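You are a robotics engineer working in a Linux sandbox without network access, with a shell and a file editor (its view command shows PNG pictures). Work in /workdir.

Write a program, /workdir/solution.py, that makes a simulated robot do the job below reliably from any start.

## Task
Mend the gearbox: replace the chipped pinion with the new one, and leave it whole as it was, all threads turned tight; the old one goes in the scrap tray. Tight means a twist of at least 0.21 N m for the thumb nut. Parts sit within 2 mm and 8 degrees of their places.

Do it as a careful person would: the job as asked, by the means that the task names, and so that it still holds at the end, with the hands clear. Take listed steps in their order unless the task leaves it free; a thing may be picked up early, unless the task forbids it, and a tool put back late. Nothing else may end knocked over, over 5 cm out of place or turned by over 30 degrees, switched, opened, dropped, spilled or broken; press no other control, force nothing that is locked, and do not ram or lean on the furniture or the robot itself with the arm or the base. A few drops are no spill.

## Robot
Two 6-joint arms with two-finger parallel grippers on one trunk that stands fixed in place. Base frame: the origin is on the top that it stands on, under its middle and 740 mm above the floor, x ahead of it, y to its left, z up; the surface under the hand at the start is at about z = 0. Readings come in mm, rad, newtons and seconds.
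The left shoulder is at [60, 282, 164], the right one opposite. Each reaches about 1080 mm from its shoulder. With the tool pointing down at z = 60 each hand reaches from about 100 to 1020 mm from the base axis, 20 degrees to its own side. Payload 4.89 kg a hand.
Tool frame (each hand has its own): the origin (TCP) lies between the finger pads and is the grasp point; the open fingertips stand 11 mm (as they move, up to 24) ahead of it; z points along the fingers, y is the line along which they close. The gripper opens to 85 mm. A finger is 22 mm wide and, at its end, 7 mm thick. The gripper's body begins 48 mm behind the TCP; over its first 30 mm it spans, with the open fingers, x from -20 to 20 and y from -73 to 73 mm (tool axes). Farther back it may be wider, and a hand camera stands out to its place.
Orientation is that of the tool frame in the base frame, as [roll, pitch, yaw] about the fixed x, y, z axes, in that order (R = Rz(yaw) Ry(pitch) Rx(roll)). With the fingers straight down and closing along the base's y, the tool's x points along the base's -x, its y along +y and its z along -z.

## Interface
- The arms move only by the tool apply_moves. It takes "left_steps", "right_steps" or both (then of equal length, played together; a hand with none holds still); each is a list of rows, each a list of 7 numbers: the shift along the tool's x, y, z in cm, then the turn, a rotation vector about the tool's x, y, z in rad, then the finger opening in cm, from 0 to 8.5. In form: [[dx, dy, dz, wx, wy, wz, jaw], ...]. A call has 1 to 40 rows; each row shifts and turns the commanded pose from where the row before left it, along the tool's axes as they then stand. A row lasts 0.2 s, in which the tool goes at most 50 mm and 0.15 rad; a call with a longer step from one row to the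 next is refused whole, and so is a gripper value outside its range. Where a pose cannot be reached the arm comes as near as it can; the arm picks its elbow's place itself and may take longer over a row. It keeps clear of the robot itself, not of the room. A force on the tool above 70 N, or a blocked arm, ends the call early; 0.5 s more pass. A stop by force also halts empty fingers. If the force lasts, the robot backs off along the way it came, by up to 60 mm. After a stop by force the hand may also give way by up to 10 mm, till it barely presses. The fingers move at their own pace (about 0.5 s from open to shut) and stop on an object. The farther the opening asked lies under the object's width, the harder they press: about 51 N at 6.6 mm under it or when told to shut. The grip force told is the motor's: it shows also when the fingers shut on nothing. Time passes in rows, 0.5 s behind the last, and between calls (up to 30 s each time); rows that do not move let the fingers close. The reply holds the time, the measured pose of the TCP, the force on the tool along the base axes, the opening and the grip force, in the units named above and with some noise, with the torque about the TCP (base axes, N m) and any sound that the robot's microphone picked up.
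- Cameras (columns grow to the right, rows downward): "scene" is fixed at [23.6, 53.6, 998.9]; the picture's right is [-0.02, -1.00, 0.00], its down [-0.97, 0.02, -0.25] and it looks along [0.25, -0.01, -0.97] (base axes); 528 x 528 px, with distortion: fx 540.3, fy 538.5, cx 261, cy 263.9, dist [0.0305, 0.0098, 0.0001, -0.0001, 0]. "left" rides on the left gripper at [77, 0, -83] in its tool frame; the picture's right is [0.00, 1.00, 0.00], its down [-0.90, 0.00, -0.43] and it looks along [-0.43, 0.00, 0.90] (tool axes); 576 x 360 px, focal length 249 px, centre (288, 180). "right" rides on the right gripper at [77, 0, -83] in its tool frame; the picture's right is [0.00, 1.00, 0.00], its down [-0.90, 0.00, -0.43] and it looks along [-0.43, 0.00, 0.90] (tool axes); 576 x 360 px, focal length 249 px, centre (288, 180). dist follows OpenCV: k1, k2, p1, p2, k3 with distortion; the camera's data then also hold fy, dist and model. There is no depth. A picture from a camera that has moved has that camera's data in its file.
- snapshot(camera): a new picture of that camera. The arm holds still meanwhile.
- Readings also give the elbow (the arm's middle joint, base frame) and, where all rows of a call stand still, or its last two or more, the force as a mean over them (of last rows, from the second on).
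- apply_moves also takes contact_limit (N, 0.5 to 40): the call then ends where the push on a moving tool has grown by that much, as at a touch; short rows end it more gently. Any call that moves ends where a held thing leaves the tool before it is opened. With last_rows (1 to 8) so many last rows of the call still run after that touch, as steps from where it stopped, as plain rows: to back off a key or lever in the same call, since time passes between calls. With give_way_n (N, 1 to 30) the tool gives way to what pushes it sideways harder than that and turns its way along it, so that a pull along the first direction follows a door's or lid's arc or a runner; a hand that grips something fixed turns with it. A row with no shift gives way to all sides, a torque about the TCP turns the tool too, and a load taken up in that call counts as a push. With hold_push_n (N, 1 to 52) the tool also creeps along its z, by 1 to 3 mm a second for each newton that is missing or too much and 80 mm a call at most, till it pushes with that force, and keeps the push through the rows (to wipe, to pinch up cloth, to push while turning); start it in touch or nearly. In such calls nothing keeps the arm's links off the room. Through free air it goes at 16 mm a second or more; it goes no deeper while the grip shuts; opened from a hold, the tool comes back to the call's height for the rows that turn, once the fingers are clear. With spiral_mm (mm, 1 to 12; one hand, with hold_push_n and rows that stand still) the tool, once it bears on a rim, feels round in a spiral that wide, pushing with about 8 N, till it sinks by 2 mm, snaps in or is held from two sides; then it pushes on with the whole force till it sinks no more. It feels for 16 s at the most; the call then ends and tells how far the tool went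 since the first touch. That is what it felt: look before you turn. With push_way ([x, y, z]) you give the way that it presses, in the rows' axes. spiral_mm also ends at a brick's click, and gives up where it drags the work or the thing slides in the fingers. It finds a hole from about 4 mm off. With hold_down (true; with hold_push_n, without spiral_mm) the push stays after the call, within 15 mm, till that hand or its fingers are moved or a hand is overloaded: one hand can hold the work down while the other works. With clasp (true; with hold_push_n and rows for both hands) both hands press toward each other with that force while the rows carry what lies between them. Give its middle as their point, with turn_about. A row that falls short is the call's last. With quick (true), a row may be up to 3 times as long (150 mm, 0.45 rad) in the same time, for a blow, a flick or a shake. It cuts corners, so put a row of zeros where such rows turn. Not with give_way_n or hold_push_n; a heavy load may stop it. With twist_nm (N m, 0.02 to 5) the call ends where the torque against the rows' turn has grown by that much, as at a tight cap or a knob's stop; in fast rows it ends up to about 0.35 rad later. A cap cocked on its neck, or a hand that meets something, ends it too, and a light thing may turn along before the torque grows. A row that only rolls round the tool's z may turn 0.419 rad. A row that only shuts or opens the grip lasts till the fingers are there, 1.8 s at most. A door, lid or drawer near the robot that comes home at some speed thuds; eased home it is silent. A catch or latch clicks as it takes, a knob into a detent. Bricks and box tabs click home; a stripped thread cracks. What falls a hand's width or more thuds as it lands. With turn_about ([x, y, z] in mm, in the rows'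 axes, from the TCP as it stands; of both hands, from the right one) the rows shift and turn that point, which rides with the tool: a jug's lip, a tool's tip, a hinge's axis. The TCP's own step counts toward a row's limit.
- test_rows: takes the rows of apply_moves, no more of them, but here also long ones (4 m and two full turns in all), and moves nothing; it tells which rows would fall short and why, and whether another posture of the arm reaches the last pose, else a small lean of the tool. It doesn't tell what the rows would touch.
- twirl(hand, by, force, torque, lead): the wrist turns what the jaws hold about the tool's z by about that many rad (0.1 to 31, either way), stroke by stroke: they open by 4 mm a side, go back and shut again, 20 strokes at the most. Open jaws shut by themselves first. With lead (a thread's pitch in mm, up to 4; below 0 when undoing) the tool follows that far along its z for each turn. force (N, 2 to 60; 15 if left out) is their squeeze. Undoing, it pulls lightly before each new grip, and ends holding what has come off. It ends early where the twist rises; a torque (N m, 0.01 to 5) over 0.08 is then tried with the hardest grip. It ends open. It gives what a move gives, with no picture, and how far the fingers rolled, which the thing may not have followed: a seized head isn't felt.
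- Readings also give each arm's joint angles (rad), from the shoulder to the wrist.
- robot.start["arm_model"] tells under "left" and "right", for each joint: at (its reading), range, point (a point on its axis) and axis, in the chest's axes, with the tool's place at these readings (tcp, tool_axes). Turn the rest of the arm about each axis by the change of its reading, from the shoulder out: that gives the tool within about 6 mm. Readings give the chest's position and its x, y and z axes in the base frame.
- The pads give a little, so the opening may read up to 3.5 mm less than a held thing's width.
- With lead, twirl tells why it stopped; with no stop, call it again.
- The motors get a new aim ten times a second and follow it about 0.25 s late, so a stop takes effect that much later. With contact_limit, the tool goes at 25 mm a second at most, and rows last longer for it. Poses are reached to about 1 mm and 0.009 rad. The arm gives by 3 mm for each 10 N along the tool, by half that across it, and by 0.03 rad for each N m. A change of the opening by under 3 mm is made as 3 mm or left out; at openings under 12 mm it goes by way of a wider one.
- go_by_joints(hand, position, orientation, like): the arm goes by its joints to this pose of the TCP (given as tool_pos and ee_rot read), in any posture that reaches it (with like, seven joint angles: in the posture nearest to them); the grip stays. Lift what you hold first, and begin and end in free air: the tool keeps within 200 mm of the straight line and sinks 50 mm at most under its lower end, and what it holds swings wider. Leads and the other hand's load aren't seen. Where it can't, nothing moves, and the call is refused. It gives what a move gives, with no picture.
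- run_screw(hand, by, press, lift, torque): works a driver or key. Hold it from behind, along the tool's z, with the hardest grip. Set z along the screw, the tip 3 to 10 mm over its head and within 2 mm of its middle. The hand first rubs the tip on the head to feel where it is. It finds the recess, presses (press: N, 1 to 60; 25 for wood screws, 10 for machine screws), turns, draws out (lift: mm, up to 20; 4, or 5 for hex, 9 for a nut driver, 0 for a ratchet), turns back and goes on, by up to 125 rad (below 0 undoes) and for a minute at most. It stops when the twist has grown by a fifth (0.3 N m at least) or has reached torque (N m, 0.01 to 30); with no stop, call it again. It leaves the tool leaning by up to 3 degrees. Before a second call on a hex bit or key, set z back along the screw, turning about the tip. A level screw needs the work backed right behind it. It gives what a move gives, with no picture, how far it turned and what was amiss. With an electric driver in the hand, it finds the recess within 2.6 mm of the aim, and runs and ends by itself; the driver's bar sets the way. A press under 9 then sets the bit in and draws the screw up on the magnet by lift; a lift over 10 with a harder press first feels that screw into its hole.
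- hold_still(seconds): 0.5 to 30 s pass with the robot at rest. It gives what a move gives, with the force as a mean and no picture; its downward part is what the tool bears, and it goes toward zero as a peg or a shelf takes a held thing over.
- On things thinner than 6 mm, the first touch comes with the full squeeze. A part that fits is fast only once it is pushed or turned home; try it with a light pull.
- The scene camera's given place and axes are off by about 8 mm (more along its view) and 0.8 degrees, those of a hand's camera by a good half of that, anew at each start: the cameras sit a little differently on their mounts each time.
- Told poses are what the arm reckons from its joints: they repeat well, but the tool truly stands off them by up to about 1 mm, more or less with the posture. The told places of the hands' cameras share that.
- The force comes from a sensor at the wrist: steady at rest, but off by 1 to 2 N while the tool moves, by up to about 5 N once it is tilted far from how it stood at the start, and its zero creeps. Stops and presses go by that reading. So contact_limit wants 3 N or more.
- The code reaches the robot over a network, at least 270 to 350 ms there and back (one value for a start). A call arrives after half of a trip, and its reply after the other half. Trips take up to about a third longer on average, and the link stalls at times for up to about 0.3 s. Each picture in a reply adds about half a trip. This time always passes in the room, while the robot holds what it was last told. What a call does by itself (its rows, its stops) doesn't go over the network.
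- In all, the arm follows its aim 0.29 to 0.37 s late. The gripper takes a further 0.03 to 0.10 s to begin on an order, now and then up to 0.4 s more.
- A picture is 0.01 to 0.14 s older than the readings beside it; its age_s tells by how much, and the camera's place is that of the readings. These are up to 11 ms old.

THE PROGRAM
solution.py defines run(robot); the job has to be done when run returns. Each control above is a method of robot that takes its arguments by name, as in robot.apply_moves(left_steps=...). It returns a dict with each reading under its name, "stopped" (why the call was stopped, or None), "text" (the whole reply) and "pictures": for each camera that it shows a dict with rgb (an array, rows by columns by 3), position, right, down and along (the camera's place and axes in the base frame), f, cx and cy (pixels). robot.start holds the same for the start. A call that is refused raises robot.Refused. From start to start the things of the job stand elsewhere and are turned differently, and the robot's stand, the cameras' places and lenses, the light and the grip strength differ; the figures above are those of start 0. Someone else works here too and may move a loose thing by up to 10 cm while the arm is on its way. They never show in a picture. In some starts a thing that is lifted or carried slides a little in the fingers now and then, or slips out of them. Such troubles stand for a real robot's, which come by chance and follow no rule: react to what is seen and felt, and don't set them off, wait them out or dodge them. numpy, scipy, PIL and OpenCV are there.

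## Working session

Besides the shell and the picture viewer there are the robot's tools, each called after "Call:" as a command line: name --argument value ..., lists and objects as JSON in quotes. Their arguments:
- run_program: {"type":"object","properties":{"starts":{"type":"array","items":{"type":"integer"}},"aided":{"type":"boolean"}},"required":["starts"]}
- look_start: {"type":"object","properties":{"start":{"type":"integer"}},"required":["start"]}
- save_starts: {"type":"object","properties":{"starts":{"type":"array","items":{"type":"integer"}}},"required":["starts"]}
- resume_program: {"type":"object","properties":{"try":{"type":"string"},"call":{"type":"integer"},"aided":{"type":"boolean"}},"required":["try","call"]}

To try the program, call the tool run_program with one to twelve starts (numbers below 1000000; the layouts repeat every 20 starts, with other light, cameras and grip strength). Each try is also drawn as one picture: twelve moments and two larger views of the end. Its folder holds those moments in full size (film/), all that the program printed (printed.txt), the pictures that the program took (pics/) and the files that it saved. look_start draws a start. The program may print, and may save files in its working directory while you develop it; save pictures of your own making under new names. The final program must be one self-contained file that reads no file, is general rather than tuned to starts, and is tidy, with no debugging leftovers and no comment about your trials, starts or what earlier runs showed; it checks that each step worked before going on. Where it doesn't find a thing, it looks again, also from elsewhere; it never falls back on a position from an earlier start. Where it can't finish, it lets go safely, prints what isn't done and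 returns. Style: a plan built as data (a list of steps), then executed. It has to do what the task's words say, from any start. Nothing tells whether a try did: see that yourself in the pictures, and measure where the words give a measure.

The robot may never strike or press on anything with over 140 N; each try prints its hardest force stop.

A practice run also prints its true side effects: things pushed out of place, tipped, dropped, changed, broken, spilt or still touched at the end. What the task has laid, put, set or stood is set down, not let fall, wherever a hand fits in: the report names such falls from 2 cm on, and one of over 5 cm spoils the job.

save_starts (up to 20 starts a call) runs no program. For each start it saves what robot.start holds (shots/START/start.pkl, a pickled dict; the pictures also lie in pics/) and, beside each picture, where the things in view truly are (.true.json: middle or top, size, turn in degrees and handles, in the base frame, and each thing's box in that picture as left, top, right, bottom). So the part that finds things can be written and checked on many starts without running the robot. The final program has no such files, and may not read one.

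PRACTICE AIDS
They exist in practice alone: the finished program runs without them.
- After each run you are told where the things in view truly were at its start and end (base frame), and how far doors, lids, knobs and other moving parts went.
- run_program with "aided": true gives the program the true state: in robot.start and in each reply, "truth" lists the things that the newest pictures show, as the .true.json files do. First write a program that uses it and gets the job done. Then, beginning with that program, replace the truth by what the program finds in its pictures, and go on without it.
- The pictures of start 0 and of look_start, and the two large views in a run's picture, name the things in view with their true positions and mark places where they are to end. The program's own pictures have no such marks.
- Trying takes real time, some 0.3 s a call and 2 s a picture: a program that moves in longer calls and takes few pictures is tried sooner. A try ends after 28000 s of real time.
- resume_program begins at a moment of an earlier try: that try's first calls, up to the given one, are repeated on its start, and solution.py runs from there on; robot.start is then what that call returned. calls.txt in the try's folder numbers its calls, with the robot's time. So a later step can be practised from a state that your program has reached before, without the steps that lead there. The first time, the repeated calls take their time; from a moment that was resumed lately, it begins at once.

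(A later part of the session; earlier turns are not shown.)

```bash
cd /workdir/dev; cat src/30_vision.py src/40_arm.py
```

```text
# ---------------------------------------------------------------------------------------------------------------------
# Vision: shapes are fitted to the edges in the hand camera's pictures.

CHANNELS = {'yellow': (0.3, 0.7, -1.0), 'green': (-0.8, 1.0, -0.2), 'red': (1.0, -1.5, 0.5), 'blue': (-1.0, 0.0, 1.0),
            'brown': (1.0, 0.0, -1.0), 'cream': (1.0, 0.5, -0.8), 'light': (0.3, 0.4, 0.3), 'dark': (-0.3, -0.4, -0.3)}
HUES = {'red': 0, 'brown': 29, 'yellow': 46, 'green': 127}
ON_BENCH = (30, 30, 0, 0, 0, 30)
LEVEL = (30, 30, 10, 0, 0, 30)
ANY_WAY = (10, 10, 10, 15, 15, 30)
ON_AXIS = (0.15, 0.15, 10, 0, 0, 10)
IN_HAND = (0.1, 0.1, 8, 0, 3, 10)


@dataclass
class Lens:
    """What is learnt about the hand camera: its error on the mount and its colour cast."""
    mount: np.ndarray = field(default_factory=lambda: np.eye(4))
    balance: np.ndarray = field(default_factory=lambda: np.ones(3))


class View:
    def __init__(self, picture, tool, opening, lens):
        self.tool, self.opening, self.lens = tool, opening, lens
        self.told = pose(*picture['position'])
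        axes = np.transpose([picture['right'], picture['down'], picture['along']])
        self.told[:3, :3] = Rotation.from_matrix(axes).as_matrix()
        self.focal = np.array([picture['f'], picture.get('fy', picture['f'])])
        self.centre = np.array([picture['cx'], picture['cy']]) - 0.5
        rgb = np.asarray(picture['rgb'], np.float32)
        if picture.get('dist') is not None:
            matrix = np.vstack([np.c_[np.diag(self.focal), self.centre], [0, 0, 1]])
            rgb = cv2.undistort(rgb, matrix, np.array(picture['dist'], float))
        self.rgb = cv2.GaussianBlur(rgb, (0, 0), 0.7)
        self.channels = {}

    @property
    def camera(self):
        return self.told @ self.lens.mount

    def channel(self, name):
        if name not in self.channels:
            self.channels[name] = self.rgb @ (self.lens.balance * CHANNELS[name]).astype(np.float32)
        return self.channels[name]

    def likeness(self, name):
        """How much each pixel looks like that colour, whatever the light on it."""
        if name not in HUES:
            return np.log(np.maximum(self.channel(name), 0) + 10)
        along, across = np.moveaxis(self.rgb * self.lens.balance @ heading(np.array([0, 120, 240]) - HUES[name]), -1, 0)
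        return (np.maximum(along - 2 * np.abs(across), 0) / (self.channel('light') + 10)).astype(np.float32)

    def pixels(self, points, camera=None):
        local = apply(inverse(self.camera if camera is None else camera), points)
        return np.clip(local[..., :2] / np.maximum(local[..., 2:], 1), -4, 4) * self.focal + self.centre

    def sees(self, points):
        """Which points lie in the picture and not behind the fingers."""
        uv = self.pixels(points)
        seen = ((uv > 3) & (uv < np.array(self.rgb.shape[1::-1]) - 4)).all(-1)
        eye = apply(inverse(self.tool), self.camera[:3, 3])
        rays = apply(inverse(self.tool), points) - eye + 1e-9
        for low, high in hand_boxes(self.opening)[:-1]:
            first, second = (low - 0.7 - eye) / rays, (high + 0.7 - eye) / rays
            enter, leave = np.minimum(first, second).max(-1), np.maximum(first, second).min(-1)
            seen &= (enter > leave) | (enter > 1.03) | (leave < 0)
        return seen


def sample(image, uv):
    uv = uv.astype(np.float32)
    return cv2.remap(image, uv[..., 0], uv[..., 1], cv2.INTER_LINEAR, borderMode=cv2.BORDER_REPLICATE)


def edge_points(corners, uv):
    """Points on a convex outline that the picture shows at uv, with its outward normals there."""
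    sides = np.roll(uv, -1, 0) - uv
    normals = unit(sides[:, ::-1] * [1, -1])
    normals *= np.sign(((uv - uv.mean(0)) * normals).sum())
    points, side = along_outline(corners, np.linalg.norm(sides, axis=1), 3.0)
    return points, normals[side], (normals, (uv * normals).sum(1))


def expected_edges(shape, placed, view):
    """The shape's edges that this view should show: (points in the shape's frame, normals in the picture, channel)."""
    edges, hulls = [], []
    if shape.outlined:
        for solid in shape.solids:
            uv = view.pixels(apply(placed, solid))
            order = cv2.convexHull(uv.astype(np.float32), returnPoints=False).ravel()
            hulls.append(edge_points(solid[order], uv[order]))
        points, normals = (np.vstack([hull[k] for hull in hulls]) for k in (0, 1))
        uv, free = view.pixels(apply(placed, points)), np.ones(len(points), bool)
        for (_, _, (faces, offsets)), gap in itertools.product(hulls, (0.3, 2.0)):
            free &= ((uv + gap * normals) @ faces.T > offsets).any(1)
        foot = (np.arange(len(points)) < len(hulls[0][0])) & bool(shape.foot_channel)
        edges += [(points[own], normals[own], channel)
                  for own, channel in ((free & ~foot, shape.channel), (free & foot, shape.foot_channel))]
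    eye = apply(inverse(placed), view.camera[:3, 3])
    for rim in shape.rims:
        if unit(eye - [0, 0, rim.z])[2] * (1 if rim.z else -1) > 0.3:
            corners = at_height(rim.outline, rim.z)
            edges.append((*edge_points(corners, view.pixels(apply(placed, corners)))[:2], rim.channel))
    shown = [view.sees(apply(placed, points)) for points, _, _ in edges]
    return [(points[seen], normals[seen], channel) for (points, normals, channel), seen in zip(edges, shown) if seen.any()]


def match_edges(shape, placed, view, reach):
    """For each expected edge point: the point, the normal, the nearest true edge in the picture, and whether it is one."""
    matches = [(np.zeros((0, 3)), np.zeros((0, 2)), np.zeros((0, 2)), np.zeros(0, bool))]
    steps = np.arange(-reach - 1, reach + 1.1, 0.5)
    for points, normals, channel in expected_edges(shape, placed, view):
        uv = view.pixels(apply(placed, points))
        profile = sample(view.channel(channel), uv[:, None] + steps[:, None] * normals[:, None])
        fall = profile[:, :-2] - profile[:, 2:]
        before, middle, after = fall[:, :-2], fall[:, 1:-1], fall[:, 2:]
        peaks = np.where((middle >= before) & (middle >= after), np.maximum(middle, 0), 0)
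        best = np.arange(len(uv)), np.argmax(np.sqrt(peaks) * np.exp(-0.5 * (steps[2:-2] / reach) ** 2), 1)
        bend = np.minimum(before[best] - 2 * middle[best] + after[best], -1e-6)
        shift = steps[2:-2][best[1]] + 0.25 * np.clip((before[best] - after[best]) / bend, -1, 1)
        sharp = peaks[best] > max(2.5, 0.2 * np.median(peaks[best]))
        matches.append((points, normals, uv + shift[:, None] * normals, sharp))
    return [np.concatenate(column) for column in zip(*matches)]


def solve(misses, values, spreads, scale):
    """Robust Gauss-Newton steps on the values that have a spread; the spread draws each toward zero."""
    values, spreads = np.array(values, float), np.array(spreads, float)
    free = np.flatnonzero(spreads)
    for _ in range(3):
        miss = misses(values)
        slopes = np.transpose([(misses(values + 0.01 * np.eye(len(values))[k]) - miss) / 0.01 for k in free])
        weighted = slopes.T / (1 + (miss / scale) ** 2)
        pull = 1 / spreads[free] ** 2
        step = np.linalg.solve(weighted @ slopes + np.diag(pull), weighted @ miss + pull * values[free])
        values[free] -= step / max(1, np.abs(step).max() / 15)
    return values


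@dataclass
class Fit:
    placed: np.ndarray
    score: float


def agreement(shape, placed, views):
    """The share of the expected edge points that the pictures bear out."""
    hits = total = 0
    for view in views:
        points, _, found, sharp = match_edges(shape, placed, view, 2)
        hits += np.sum(sharp & (np.linalg.norm(view.pixels(apply(placed, points)) - found, axis=1) < 0.9))
        total += len(points)
    return hits / max(total, 25)


def fit(shape, guess, views, spreads=ON_BENCH, reaches=(8, 5, 3, 2, 2), pivot=None):
    """Shifts and turns the guess, in the pivot's frame and within the spreads, onto the edges in the pictures."""
    if pivot is None:
        pivot = pose(*apply(guess, shape.middle))
    values, relative = np.zeros(6), inverse(pivot) @ guess

    def moved(change):
        return pivot @ pose(*change) @ relative

    def misses(change):
        placed = moved(change)
        return np.concatenate([((view.pixels(apply(placed, points[sharp])) - found[sharp]) * normals[sharp]).sum(1)
                               for view, (points, normals, found, sharp) in zip(views, matches)])

    for reach in reaches:
        matches = [match_edges(shape, moved(values), view, reach) for view in views]
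        values = solve(misses, values, spreads, scale=reach / 4)
    return Fit(moved(values), agreement(shape, moved(values), views))


def calibrate(views, frame, members):
    """Finds the camera's error on its mount and the gearbox's frame together, from views at several yaws."""
    lens, values = views[0].lens, np.zeros(9)

    def placed(change):
        return frame @ pose(change[6], change[7], yaw=change[8])

    def misses(change):
        mount, box = pose(*change[:6]), placed(change)
        return np.concatenate([((view.pixels(apply(box @ seat, points[sharp]), view.told @ mount) - found[sharp])
                                * normals[sharp]).sum(1) for view, seat, (points, normals, found, sharp) in matches])

    for reach in (20, 14, 9, 5, 3, 2, 2):
        matches = [(view, seat, match_edges(shape, placed(values) @ seat, view, reach))
                   for view in views for shape, seat in members]
        values = solve(misses, values, (6, 6, 9, 1, 1, 1, 20, 20, 10), scale=reach / 4)
        lens.mount = pose(*values[:6])
    return placed(values)


def best_fit(shape, guess, views, spreads=ON_BENCH, reaches=(8, 5, 3, 2, 2)):
    """As fit, for any turn of a toothed or fluted thing; of equal turns it gives the one nearest to the guess."""
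    shares = (0, 0.25, -0.25, 0.5) if shape.round else (0,)
    best = max((fit(shape, guess @ pose(yaw=share * shape.period), views, spreads, reaches) for share in shares),
               key=lambda result: result.score)
    turned = yaw_of(inverse(guess) @ best.placed)
    return Fit(best.placed @ pose(yaw=wrap(turned, shape.period) - turned), best.score)


def draw_solids(canvas, solids, to_pixels, value):
    for solid in solids:
        hull = cv2.convexHull(np.round(to_pixels(solid) * 8).astype(np.int32))
        cv2.fillConvexPoly(canvas, hull, value, shift=3)
    return canvas


def disc(radius):
    return cv2.getStructuringElement(cv2.MORPH_ELLIPSE, (2 * radius + 1, 2 * radius + 1))


def likely_places(shape, views, near, span, levels=(0,), count=5):
    """Where within the span a patch of the shape's colour and outline stands out from what is round it, best first."""
    cell, half = 2.5, int(shape.radius / 2.5) + 7
    steps = np.arange(-span, span + 1, cell)
    yaws = [0.0] if shape.round else np.arange(0, min(shape.period, 180), min(10, 400 / shape.radius))
    best, where = np.zeros((len(steps),) * 2, np.float32), np.zeros((len(steps), len(steps), 2))
    for z in levels:
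        grid = np.stack(np.broadcast_arrays(near[0] + steps, near[1] + steps[:, None], z + 0.6 * shape.height), -1)
        shown = [view.sees(grid).astype(np.float32) / len(views) for view in views]
        image = sum(sample(view.likeness(shape.channel), view.pixels(grid)) * seen for view, seen in zip(views, shown))
        for yaw in yaws:
            inside = draw_solids(np.zeros((2 * half + 1,) * 2, np.float32), shape.solids,
                                 lambda solid: apply(pose(yaw=yaw), solid)[:, :2] / cell + half, 1.0)
            around = cv2.dilate(inside, disc(6)) - cv2.dilate(inside, disc(2))
            (inner, within), (outer, beside) = ([cv2.filter2D(layer, -1, mask / mask.sum(), borderType=cv2.BORDER_CONSTANT)
                                                 for layer in (image, sum(shown))] for mask in (inside, around))
            contrast = (inner / (within + 0.01) - outer / (beside + 0.01)) * np.sqrt(np.maximum(within * beside, 0))
            where[contrast > best] = z, yaw
            best = np.maximum(best, contrast)
    peaks = np.argwhere((best == cv2.dilate(best, disc(8))) & (best > max(0.08, 0.25 * best.max())))
    peaks = sorted(map(tuple, peaks), key=lambda peak: -best[peak])[:count]
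    return [pose(near[0] + steps[column], near[1] + steps[row], where[row, column, 0], yaw=where[row, column, 1])
            for row, column in peaks]


def attitudes(shape):
    """Turns about the middle, spread over all the ways that the shape may lie."""
    if shape is TRAY:
        return [pose()]
    if shape is BRIDGE:
        return [pose(about_x=slope) @ pose(about_y=roll) for slope in (0, 12, -12, 24, -24) for roll in (0, 25, -25)]
    rings = {0: 1, 25: 6, 50: 10, 90: 12, 133: 10, 155: 6, 180: 1}
    spins = (0, 30, 60, 90) if shape is SPIDER else (0,)
    return [pose(yaw=way) @ pose(about_y=tilt) @ pose(yaw=spin - way) for tilt, count in rings.items()
            for way in np.arange(count) * 360 / count for spin in spins]


def fits_any_way(shape, guess, views):
    """The best few fits near the guess, whichever way up the thing lies."""
    middle = pose(z=0.6 * shape.height)
    results = [Fit(guess @ middle @ turn @ inverse(middle), 0) for turn in attitudes(shape)]
    for reaches, kept in (((7, 4), 12), ((4, 3, 2), 6)):
        results = [fit(shape, result.placed, views, ANY_WAY, reaches) for result in results]
        results = sorted(results, key=lambda result: -result.score)[:kept]
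    return [best_fit(shape, result.placed, views, ANY_WAY, (3, 2, 2)) for result in results]


def bare_bench(view):
    """The pixels that show grey, smooth and not paper-bright."""
    light = view.channel('light')
    colour = np.max([np.abs(view.channel(name)) for name in ('red', 'green', 'blue')], 0)
    slope = cv2.morphologyEx(cv2.GaussianBlur(np.log(light + 15), (0, 0), 0.8), cv2.MORPH_GRADIENT, disc(1))
    smooth = ((colour < 0.15 * light + 4) & (slope < 0.14)).astype(np.uint8)
    count, labels, stats, _ = cv2.connectedComponentsWithStats(smooth, connectivity=4)
    large = [k for k in range(1, count) if stats[k, cv2.CC_STAT_AREA] > 4000]
    level = np.median(light[smooth > 0])
    bare = np.isin(labels, [k for k in large if np.median(light[labels == k]) < 1.7 * level])
    return cv2.morphologyEx(bare.astype(np.uint8), cv2.MORPH_CLOSE, disc(2))


def colour_balance(views):
    rgb = np.concatenate([view.rgb[:len(view.rgb) // 2:4, ::4].reshape(-1, 3) for view in views])
    cast = np.median(rgb / (rgb.mean(1, keepdims=True) + 1), 0)
    return cast.mean() / cast


def gearbox_in(view, near):
    """The gearbox's frame, roughly: where a knob stands midway between two nuts."""
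    for knob in likely_places(KNOB, [view], near, 400, [KNOB_SEAT]):
        nuts = [nut[:2, 3] for nut in likely_places(NUT, [view], knob[:2, 3], 130, [NUT_SEAT])]
        for first, second in itertools.combinations(nuts, 2):
            (x, y), middle = first - second, (first + second) / 2
            if abs(np.hypot(x, y) - 2 * POST_DISTANCE) < 15 and np.linalg.norm(middle - knob[:2, 3]) < 15:
                return pose(*middle, yaw=wrap(np.degrees(np.arctan2(y, x)) - 90, 180))
    return None


# ---------------------------------------------------------------------------------------------------------------------
# Motion.

WRIST_RANGE, WRIST_CENTRE = 166.0, (0, 0, -242)
UPPER_ARM, FOREARM, WRIST_LINKS, SPAN = 425.0, 392.0, (127.0, 100.0), (160.0, 805.0)
LINK_SKIN = 58 * np.vstack([at_height(circle(1, corners=8), 0), at_height(circle(0.71, corners=8), -0.71), [0, 0, -1]])
GIVE = np.array([0.15, 0.15, 0.3])
STILL = None


class Trouble(Exception):
    """A step did not work out; it may be tried again."""


class Arm:
    def __init__(self, robot, hand):
        self.robot, self.hand = robot, hand
        self.sounds = []
        self.read(robot.start)
        self.jaw = min(self.opening, 85.0)
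        model = robot.start['arm_model'][hand]
        joints = np.array(model['point']) + robot.start['chest position']
        self.shoulder, self.base = joints[0], joints[0, :2]
        x, y = joints[-1, :2] - self.base
        self.offset = np.hypot(x, y) * np.sin(model['at'][0] * model['axis'][0][2] - np.arctan2(y, x))

    def read(self, reply):
        def reading(name):
            return reply[f'{self.hand}_{name}']
        self.tool = pose(*reading('tool_pos'))
        self.tool[:3, :3] = Rotation.from_euler('xyz', reading('ee_rot')).as_matrix()
        self.force = np.array(reply.get(f'{self.hand}_mean force', reading('force')), float)
        self.opening, self.squeeze = reading('gripper_width'), reading('finger_force')
        self.stopped, self.text = reply.get('stopped') or '', reply['text']
        self.sounds += re.findall(r'heard: (.*)', self.text)
        self.aim = pose(*(-self.force * GIVE if np.linalg.norm(self.force) > 3 else np.zeros(3))) @ self.tool

    def swing(self, tool):
        """How far the whole arm is swung about its base with the tool there."""
        x, y = apply(tool, WRIST_CENTRE)[:2] - self.base
        return np.degrees(np.arctan2(y, x) + np.arcsin(np.clip(self.offset / np.hypot(x, y), -1, 1)))

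    def wrist(self, tool):
        """The last joint's angle with the tool there."""
        return wrap(yaw_of(tool @ DOWN) - self.swing(tool))

    def wrist_joints(self, tool):
        """Where the wrist's three joints are with the tool there, from the forearm on, and the elbow's axis."""
        third, across = apply(tool, WRIST_CENTRE), np.append(heading(self.swing(tool) + 90), 0)
        second = third + WRIST_LINKS[1] * unit(np.cross(across, tool[:3, 2]))
        return second + WRIST_LINKS[0] * across, second, third, across

    def suits(self, tool):
        """Whether the wrist and the elbow are within their ranges with the tool there."""
        span = np.linalg.norm(self.wrist_joints(tool)[0] - self.shoulder)
        return abs(self.wrist(tool)) < WRIST_RANGE and SPAN[0] < span < SPAN[1]

    def links(self, tool):
        """Points on the underside of the wrist and the forearm with the tool there."""
        first, second, third, across = self.wrist_joints(tool)
        span = first - self.shoulder
        along = min(UPPER_ARM, (UPPER_ARM ** 2 - FOREARM ** 2 + span @ span) / (2 * np.linalg.norm(span)))
        elbow = self.shoulder + along * unit(span) + np.sqrt(UPPER_ARM ** 2 - along ** 2) * unit(np.cross(span, across))
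        axis = np.vstack([np.linspace(third, second, 4), np.linspace(second, first, 5), np.linspace(first, elbow, 10)])
        return (axis[:, None] + LINK_SKIN).reshape(-1, 3)

    def between(self, start, goal, step, turn=7.5):
        """Poses on the straight way to the goal; the wrist keeps within its range."""
        def numbers(tool):
            yaw = self.wrist(tool) + self.swing(tool)
            lean = Rotation.from_matrix((pose(yaw=-yaw) @ tool @ DOWN)[:3, :3]).as_rotvec(degrees=True)
            return np.array([*tool[:3, 3], *lean[:2], yaw])
        first, change = numbers(start), numbers(goal) - numbers(start)
        count = int(np.ceil(max(np.linalg.norm(change[:3]) / step, np.linalg.norm(change[3:]) / turn, 1e-3)))
        stops = [first + change * k / count for k in range(1, count + 1)]
        return [pose(x, y, z, yaw=yaw) @ pose(about_x=a, about_y=b) @ DOWN for x, y, z, a, b, yaw in stops]

    def round_base(self, line):
        """The poses, those between the ends moved out from the arm's base where they come near it."""
        offsets = np.array([tool[:2, 3] for tool in line]) - self.base
        radii = np.linalg.norm(offsets, axis=1)
        stretches = np.maximum(0, min(radii[0], radii[-1], 300) / radii - 1)
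        return [pose(*offset * stretch) @ tool for tool, offset, stretch in zip(line, offsets, stretches)]

    def row(self, shift=(0, 0, 0), turn=(0, 0, 0)):
        return [*(float(v) / 10 for v in shift), *(float(v) for v in np.radians(turn)), float(self.jaw) / 10]

    def rows(self, waypoints, step, turn=7.5):
        rows, here = [], self.aim
        for goal in waypoints:
            for there in [here] if goal is STILL else self.between(here, goal, step, turn):
                change = inverse(here) @ there
                rows.append(self.row(change[:3, 3], Rotation.from_matrix(change[:3, :3]).as_rotvec(degrees=True)))
                here = there
        return rows

    def call(self, control, **arguments):
        self.read(getattr(self.robot, control)(**arguments))

    def play(self, rows, **options):
        """Runs the rows; True if they ran to their end."""
        for first in range(0, len(rows), 40):
            self.call('apply_moves', **{f'{self.hand}_steps': rows[first:first + 40]}, **options)
            if self.stopped or 'out of reach' in self.text:
                return False
        return True

    def move(self, waypoints, step=40.0, **options):
        return self.play(self.rows(waypoints, step), **options)

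    def reaches(self, waypoints):
        stops = [point for point in waypoints[::-3][::-1] if point is not STILL]
        rows = self.rows(stops, step=120.0, turn=45.0)[:40]
        return 'fall short' not in self.robot.test_rows(**{f'{self.hand}_steps': rows})['text']
```

```bash
cd /workdir/dev; cat src/50_bench.py; sed -n 1,330p src/60_job.py
```

```text
# ---------------------------------------------------------------------------------------------------------------------
# A map of the bench: where it is bare, and how high things stand on it.

class Bench:
    CELL, CORNER, SIZE = 2.5, np.array([-100.0, -600.0]), (560, 380)
    TALLEST, STEEPEST = 280.0, 2.0

    def __init__(self):
        self.bare = np.zeros(self.SIZE, bool)
        self.clutter = np.zeros(self.SIZE, np.float32)

    def cells(self, points):
        return (points[..., :2] - self.CORNER) / self.CELL

    def read(self, layer, points):
        column, row = np.moveaxis(np.round(self.cells(points)).astype(int), -1, 0)
        return layer[np.clip(row, 0, self.SIZE[0] - 1), np.clip(column, 0, self.SIZE[1] - 1)]

    def learn(self, views, known):
        """What is neither bare nor known counts as clutter that rises away from the robot, as the leaflet does."""
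        rows, columns = np.indices(self.SIZE)
        ground = np.dstack([np.dstack([columns, rows]) * self.CELL + self.CORNER, np.zeros(self.SIZE)])
        bare, strange = np.zeros(self.SIZE, np.uint8), np.zeros(self.SIZE, np.uint8)
        for view in views:
            uv, seen = view.pixels(ground), view.sees(ground)
            explained = cv2.dilate(draw_solids(np.zeros(view.rgb.shape[:2], np.uint8), known, view.pixels, 1), disc(6))
            plain = sample(bare_bench(view), uv) > 0
            bare |= seen & plain
            strange |= seen & ~plain & (sample(explained, uv) == 0)
        own = draw_solids(np.zeros(self.SIZE, np.uint8), known, self.cells, 1)
        self.bare = cv2.morphologyEx(bare | own, cv2.MORPH_CLOSE, disc(2)) > 0
        strange = cv2.morphologyEx(strange * ~self.bare, cv2.MORPH_OPEN, disc(3)) > 0
        depth = np.zeros(self.SIZE[0])
        for column in range(self.SIZE[1]):
            depth = (depth + self.CELL) * (strange[:, column] | (depth > 0) & ~self.bare[:, column])
            self.clutter[:, column] = np.minimum(self.STEEPEST * depth, self.TALLEST)

    def heights(self, solids, margin=0.0):
        layer = np.zeros(self.SIZE, np.float32)
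        for solid in sorted(solids, key=lambda solid: solid[:, 2].max()):
            draw_solids(layer, [solid], self.cells, float(solid[:, 2].max()))
        return cv2.dilate(np.maximum(layer, self.clutter), disc(int(margin / self.CELL)))

    def overlap(self, heights, points):
        """How far the points would have to rise to be above everything."""
        return np.max(self.read(heights, points) - points[:, 2])

    def distances(self, taken):
        return cv2.distanceTransform((~taken).astype(np.uint8), cv2.DIST_L2, 5) * self.CELL


# ---------------------------------------------------------------------------------------------------------------------
# The job.

LOOKOUTS = [(400, 470, 320), (260, 130, 360), (230, -100, 280)]
MORE_LOOKOUTS = [(170, 30, 260, 0), (400, -200, 330, -40), (300, 300, 330, 40), (250, -150, 280, -90), (400, 560, 320, 90)]
AT_REST, OPEN_GROUND = (330, -160, 680), np.array([330.0, 60.0])
HOVER, CARRY_HEIGHT, STEEPEST_LEAN = 32.0, 38.0, 62.0
FINGER_ROOM, LEAST_FINGER_ROOM = 13.0, 8.0
SURE = 0.6
STROKE, STROKE_ROWS = 300.0, 13
PULL, TIGHT, SNAP_FORCE = 4.0, 0.4, 52.0


@dataclass(eq=False)
class Part:
    name: str
    shape: Shape
    placed: np.ndarray
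    seat: np.ndarray = None
    entry: float = 0.0
    seat_yaw: float = 0.0
    grasp: np.ndarray = None
    width: float = 0.0
    lost: bool = False
    tight: bool = False

    @property
    def on_axis(self):
        """Whether it sits on its shaft, pin or stud, home or not."""
        if self.lost or self.seat is None:
            return False
        off = inverse(self.seat) @ self.placed
        return (np.linalg.norm(off[:2, 3]) < 3.5 and tilt_of(off) < 12 and self.placed[2, 3] < self.entry + 3
                and (self.shape.round or abs(wrap(yaw_of(off), self.shape.period)) < 8))

    @property
    def home(self):
        return self.on_axis and self.placed[2, 3] < self.seat[2, 3] + 2.5

    @property
    def stands(self):
        """Whether it stands on its foot on the bench."""
        return not self.lost and self.placed[2, 3] < 3 and tilt_of(self.placed) < 7

    @property
    def middle(self):
        return apply(self.placed, self.shape.middle)

    @property
    def solids(self):
        return [apply(self.placed, solid) for solid in self.shape.walls or self.shape.solids]


def lean_of(tool):
    return tilt_of(tool @ DOWN)


def by_yaw(tools, yaw):
    """The poses of the hand, each with how far it is turned from that yaw as its cost."""
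    return [(abs(wrap(yaw_of(tool @ DOWN) - yaw)), tool) for tool in tools]


def best_rest(shape, grasp, hand):
    """How a thing that is held so is best left on a flat top, the nearer to upright the better: (cost, its pose)."""
    leans = np.arange(-STEEPEST_LEAN, STEEPEST_LEAN + 1)
    ups = np.array([np.sin(np.radians(leans)), 0 * leans, -np.cos(np.radians(leans))])
    tilts, stays = np.degrees(np.arccos(np.clip(grasp[:3, 2] @ ups, -1, 1))), np.array(shape.rests[1:])
    heights = -(apply(grasp, shape.corners) @ ups).min(0)
    falls = np.maximum(0, -(hand @ ups).min(0) - heights)
    costs = np.where(tilts < shape.rests[0], tilts, (stays + 6 * np.abs(tilts[:, None] - stays)).min(1))
    costs += 10 * falls + 0.1 * np.abs(leans)
    best = np.argmin(costs)
    placed = pose(z=heights[best] + falls[best], about_y=leans[best]) @ DOWN @ grasp
    return costs[best], pose(yaw=-yaw_of(placed)) @ pose(*-apply(placed, shape.middle)[:2]) @ placed


class Job:
    def __init__(self, robot):
        self.robot, self.arm, self.idle = robot, Arm(robot, 'left'), Arm(robot, 'right')
        self.lens, self.bench = Lens(), Bench()
        self.parts, self.fixed, self.overview, self.pins = {}, [], [], []
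        self.frame = self.held = None

    # Looking.

    def look(self):
        picture = self.robot.snapshot(camera=self.arm.hand)['pictures'][self.arm.hand]
        return View(picture, self.arm.tool, self.arm.opening, self.lens)

    def look_from(self, tool):
        """A view from there, from higher up if something is in the way, or from as near as the arm comes."""
        self.arm.move(self.route(self.above_all(tool)))
        self.check_held()
        return self.look()

    def look_at(self, place, height, wrist):
        """A view of that place from above with the wrist so turned; from farther off where the hand does not reach."""
        away = unit(OPEN_GROUND - place[:2])
        for distance in (0, 50, 100, 170):
            x, y, z = *(place[:2] + distance * away), height + distance / 2
            tool = self.above_all(hand_at(x, y, z, self.arm.swing(hand_at(x, y, z)) + wrist))
            if self.arm.reaches(self.route(tool)):
                return self.look_from(tool)
        return self.look()

    def overviews(self):
        """The wide views taken so far, and then new ones."""
        yield from self.overview[len(LOOKOUTS) - 1::-1]
        for place in MORE_LOOKOUTS:
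            yield self.look_from(hand_at(*place))

    def could_be(self, part, placed):
        """Whether a thing seen there is not already accounted for as something else."""
        middle = apply(placed, part.shape.middle)
        twins = [other for other in self.parts.values() if other is not part and other.shape is part.shape]
        return (all(np.linalg.norm(twin.middle - middle) > 0.8 * part.shape.radius for twin in twins)
                and self.bench.read(self.bench.clutter, middle) < 30)

    def sight(self, part, view, span):
        """Looks in this view for the part standing where it was last seen, or else within the span; True if it is found."""
        def guesses():
            yield part.placed
            yield from likely_places(part.shape, [view], part.placed[:2, 3], span)
        for guess in guesses():
            result = best_fit(part.shape, guess, [view])
            if result.score > SURE and self.could_be(part, result.placed):
                part.placed = result.placed
                return True
        return False

    def examine(self, part, place):
        """Looks closely from three sides whether the part lies about there, whichever way up; True if it does."""
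        shape, heights = part.shape, self.bench.heights(self.solids(without=part), margin=3)
        views = [self.look_at(place, 135 + 0.7 * shape.radius, wrist) for wrist in (-120, 0, 120)]
        ground = self.bench.read(heights, place + np.vstack([circle(40), circle(90), [(0, 0)]])).max()
        guesses = likely_places(shape, views, place, 60 + shape.radius, np.arange(0, min(ground, SHAFT_TOP) + 6, 10))

        def merit(result):
            lowest, support = shape.lowest(result.placed), self.bench.read(heights, apply(result.placed, shape.cloud)).max()
            return self.could_be(part, result.placed) * (result.score - 0.04 * max(0, -lowest - 1.5, lowest - support - 2))
        for guess in [guess for guess in guesses if self.could_be(part, guess)][:3]:
            best = max(fits_any_way(shape, guess, views), key=merit)
            if merit(best) > SURE:
                part.placed, part.lost = best.placed, False
                if part.on_axis:
                    self.measure_on_axis(part)
                elif part.stands:
                    part.placed = best_fit(shape, pose(*best.placed[:2, 3], yaw=yaw_of(best.placed)), views).placed
                return True
        return False

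    def suspects(self, part):
        """Places where the part may be: its last one, its seat, and any patch of its colour on the bench."""
        last = part.middle[:2]
        yield last
        views = itertools.chain((self.look_at(place, 260, wrist) for place in (last, self.frame[:2, 3]) for wrist in (-90, 90)),
                                (self.look_from(hand_at(*place)) for place in LOOKOUTS + MORE_LOOKOUTS))
        for view in views:
            guesses = likely_places(part.shape, [view], view.tool[:2, 3], 400, count=8)
            places = [guess[:2, 3] for guess in guesses if self.could_be(part, guess)]
            yield from [place for place in places if place[0] > 30 and 130 < np.linalg.norm(place - self.arm.base) < 880][:2]
        yield self.frame[:2, 3]

    def search(self, part):
        part.lost, examined = True, []
        if not self.held:
            self.arm.jaw = 85.0
        for place in self.suspects(part):
            if all(np.linalg.norm(place - other) > 40 for other in examined):
                examined.append(place)
                if self.examine(part, place):
                    return
        raise Trouble(f'the {part.name} is not to be seen')

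    def locate(self, part):
        """Looks for a standing part from where the hand is, then from elsewhere; True if it is where it was thought to be."""
        expected = part.placed
        if part.lost or not self.sight(part, self.look(), 130):
            self.search(part)
            return False
        points = [part.shape.middle] if part.shape.round else part.shape.cloud
        return np.linalg.norm(apply(part.placed, points) - apply(expected, points), axis=1).max() < 4

    def measure_on_axis(self, part):
        """Looks how high the part sits on its shaft, pin or stud; False if it is not seen there."""
        view = self.look()
        spreads = LEVEL if part.shape is BRIDGE else ON_AXIS
        results = [best_fit(part.shape, raised(part.seat, height), [view], spreads)
                   for height in np.arange(0, part.entry - part.seat[2, 3] + 1, 6)]
        best = max(results, key=lambda result: result.score)
        if best.score > 0.4:
            part.placed = raised(best.placed, max(0, part.seat[2, 3] - best.placed[2, 3]))
        return best.score > 0.4

    def track_held(self, view):
        """Follows the held part where it has slid in the fingers."""
        part, tool = self.held, self.arm.tool
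        expected, pads = tool @ part.grasp, tool @ pose(z=fingertip(self.arm.opening) - 8)
        guesses = [raised(expected, -slide) @ pose(yaw=turn) for slide in (0, 5, 10)
                   for turn in ((0, 7, -7) if part.shape is PINION else (0,))]
        best = max((fit(part.shape, guess, [view], IN_HAND, pivot=pads) for guess in guesses), key=lambda result: result.score)
        if best.score > max(0.4, agreement(part.shape, expected, [view]) + 0.12):
            part.grasp = inverse(tool) @ best.placed

    # Getting about.

    def solids(self, without=None):
        return self.fixed + [solid for part in self.parts.values() if part not in (self.held, without) for solid in part.solids]

    def overlap(self, heights, tool, cloud):
        return self.bench.overlap(heights, np.vstack([apply(tool, cloud), self.arm.links(tool)]))

    def floors(self, tools):
        """For each pose of the hand, the height at which the arm and its load are well clear of all that is known."""
        cloud = hand_cloud(self.arm.jaw, self.arm.opening)
        if self.held:
            cloud = np.vstack([cloud, apply(self.held.grasp, self.held.shape.cloud)])
        heights = np.maximum(self.bench.heights(self.solids(), margin=12) + 11, CARRY_HEIGHT)
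        return np.array([tool[2, 3] + self.overlap(heights, tool, cloud) for tool in tools])

    def above_all(self, tool):
        return raised(tool, max(0, self.floors([tool])[0] - tool[2, 3]))

    def route(self, goal):
        """Waypoints to the goal: straight up, over all that is known to stand in the way, and straight down."""
        line = self.arm.round_base([self.arm.aim, *self.arm.between(self.arm.aim, goal, step=15.0)])
        own, floors = np.array([tool[2, 3] for tool in line]), self.floors(line)
        floors[[0, -1]] = np.maximum(floors, own)[[0, -1]]
        if not self.bench.bare.any():
            floors = np.maximum(floors, min(own[-1], Bench.TALLEST + 40))
        apart = np.abs(np.arange(len(line))[:, None] - np.arange(len(line)))
        levels = np.max(floors - 12.0 * np.maximum(apart - 1, 0), axis=1)
        way = [raised(tool, level - z) for tool, level, z in zip(line, levels, own)]
        rise = [way[0], STILL] if levels[0] > own[0] + 2 else []
        sink = [STILL, goal] if levels[-1] > own[-1] + 2 else [goal]
        return [*rise, *way[2:-1:2], way[-1], *sink]

    def check_held(self):
        part = self.held
        if part and ('left the tool' in self.arm.stopped or self.arm.opening < part.width - 7):
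            self.held, part.placed, part.lost = None, pose(*self.arm.tool[:2, 3]), True
            raise Trouble(f'the {part.name} has slipped out of the fingers')

    def play(self, rows, **options):
        """Runs the rows; False if a touch or a twist that was asked for ended them."""
        whole = self.arm.play(rows, **options)
        self.check_held()
        if not whole and not (options and 'asked' in self.arm.stopped):
            raise Trouble(self.arm.stopped or 'the hand does not reach there')
        return whole

    def move(self, waypoints, step=40.0, **options):
        return self.play(self.arm.rows(waypoints, step), **options)

    def set_jaw(self, opening):
        """The row that takes the fingers to this opening."""
        self.arm.jaw = opening
        return [self.arm.row()]

    def best_tool(self, options, width, without, room=FINGER_ROOM, dearest=1000):
        """Of these (cost, pose of the hand) the cheapest pose that is in reach and clear of the things about, or None."""
        cloud = hand_cloud(width, width + room)
        layers = [self.bench.heights(self.solids(without), margin) for margin in (0, 5, 12)]

        def full_cost(cost, tool):
            points = np.vstack([apply(tool, cloud), apply(tool @ pose(z=-HOVER / 2), cloud), self.arm.links(tool)])
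            return cost + np.dot([self.bench.overlap(layer, points) > 0.5 for layer in layers], (1000, 150, 50))
        options = [(full_cost(cost, tool), tool) for cost, tool in options if self.arm.suits(tool)]
        tools = [tool for cost, tool in sorted(options, key=lambda option: option[0]) if cost < dearest]
        return next((tool for tool in tools[:20] + tools[20:300:10] if self.arm.reaches(self.route(tool))), None)

    # Picking up and putting down.

    def approach(self, part, yaw):
        """Brings the open fingers over the part, which is first sought or stood up if need be; gives the pose to grip it in."""
        grip = part.shape.grip
        for _ in range(8):
            if part.lost:
                self.search(part)
            self.arm.jaw, expected = grip.width + FINGER_ROOM, part.placed
            if part.on_axis:
                tool = expected @ hand_at(0, 0, grip.height, yaw - yaw_of(expected))
                self.move(self.route(raised(tool, HOVER / 2)))
                return tool
            tools = [expected @ hand_at(0, 0, grip.height, turn) for turn in grip.yaws] if part.stands else []
            as_before = 0.0 if part.grasp is None else yaw_of(expected @ inverse(part.grasp) @ DOWN)
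            tool = self.best_tool(by_yaw(tools, as_before), grip.width, part)
            if tool is None:
                self.stand_up(part)
                continue
            self.move(self.route(raised(tool, HOVER)))
            if self.locate(part):
                return (pose(*(part.placed - expected)[:3, 3]) if part.shape.round else part.placed @ inverse(expected)) @ tool
        raise Trouble(f'the {part.name} does not stand ready')

    def seize(self, part, tool, width):
        """Feels the open fingers down beside the part and shuts them."""
        self.move([tool @ pose(z=-HOVER / 2), STILL, tool], step=4.0, contact_limit=5)
        down = np.linalg.norm((self.arm.tool - tool)[:3, 3]) < 3.5
        if down:
            self.play(self.set_jaw(0.0))
        if not down or abs(self.arm.opening + 1 - width) > 4:
            part.lost = True
            raise Trouble(f'the fingers have not got the {part.name}')
        seen = fit(part.shape, part.placed, [self.look()], reaches=(4, 3, 2, 2))
        if seen.score > SURE and np.linalg.norm((seen.placed - part.placed)[:2, 3]) < (1.5 if part.on_axis else 6):
            part.placed = seen.placed
        self.held, part.grasp, part.width = part, inverse(self.arm.tool) @ part.placed, width

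    def pick(self, part, yaw=None):
        self.seize(part, self.approach(part, part.seat_yaw if yaw is None else yaw), part.shape.grip.width)

    def stand_up(self, part):
        """Takes the part as it lies and leaves it on the free bench, turned as far toward upright as the hand can."""
        ways = {}
        for pinch, depth in itertools.product(part.shape.pinches, (10, 5)):
            hand = hand_cloud(pinch.width)
            for hold in pinch.tools(depth):
                tool = part.placed @ hold
                if lean_of(tool) < STEEPEST_LEAN and abs(tool[2, 1]) < 0.45:
                    cost = (3 * best_rest(part.shape, inverse(hold), hand)[0] + 0.3 * lean_of(tool) + 150 * abs(tool[2, 1])
                            + np.linalg.norm(apply(hold, [0, 0, fingertip(pinch.width) - 10]) - part.shape.middle) - 3 * depth)
                    ways.setdefault(pinch.width, []).append((cost, tool))
        part.lost = True
        for width, options in ways.items():
            tool = self.best_tool(options, width, part, LEAST_FINGER_ROOM)
            if tool is not None:
                self.arm.jaw = width + LEAST_FINGER_ROOM
                self.move(self.route(raised(tool @ pose(z=-HOVER / 2), HOVER / 2)))
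```

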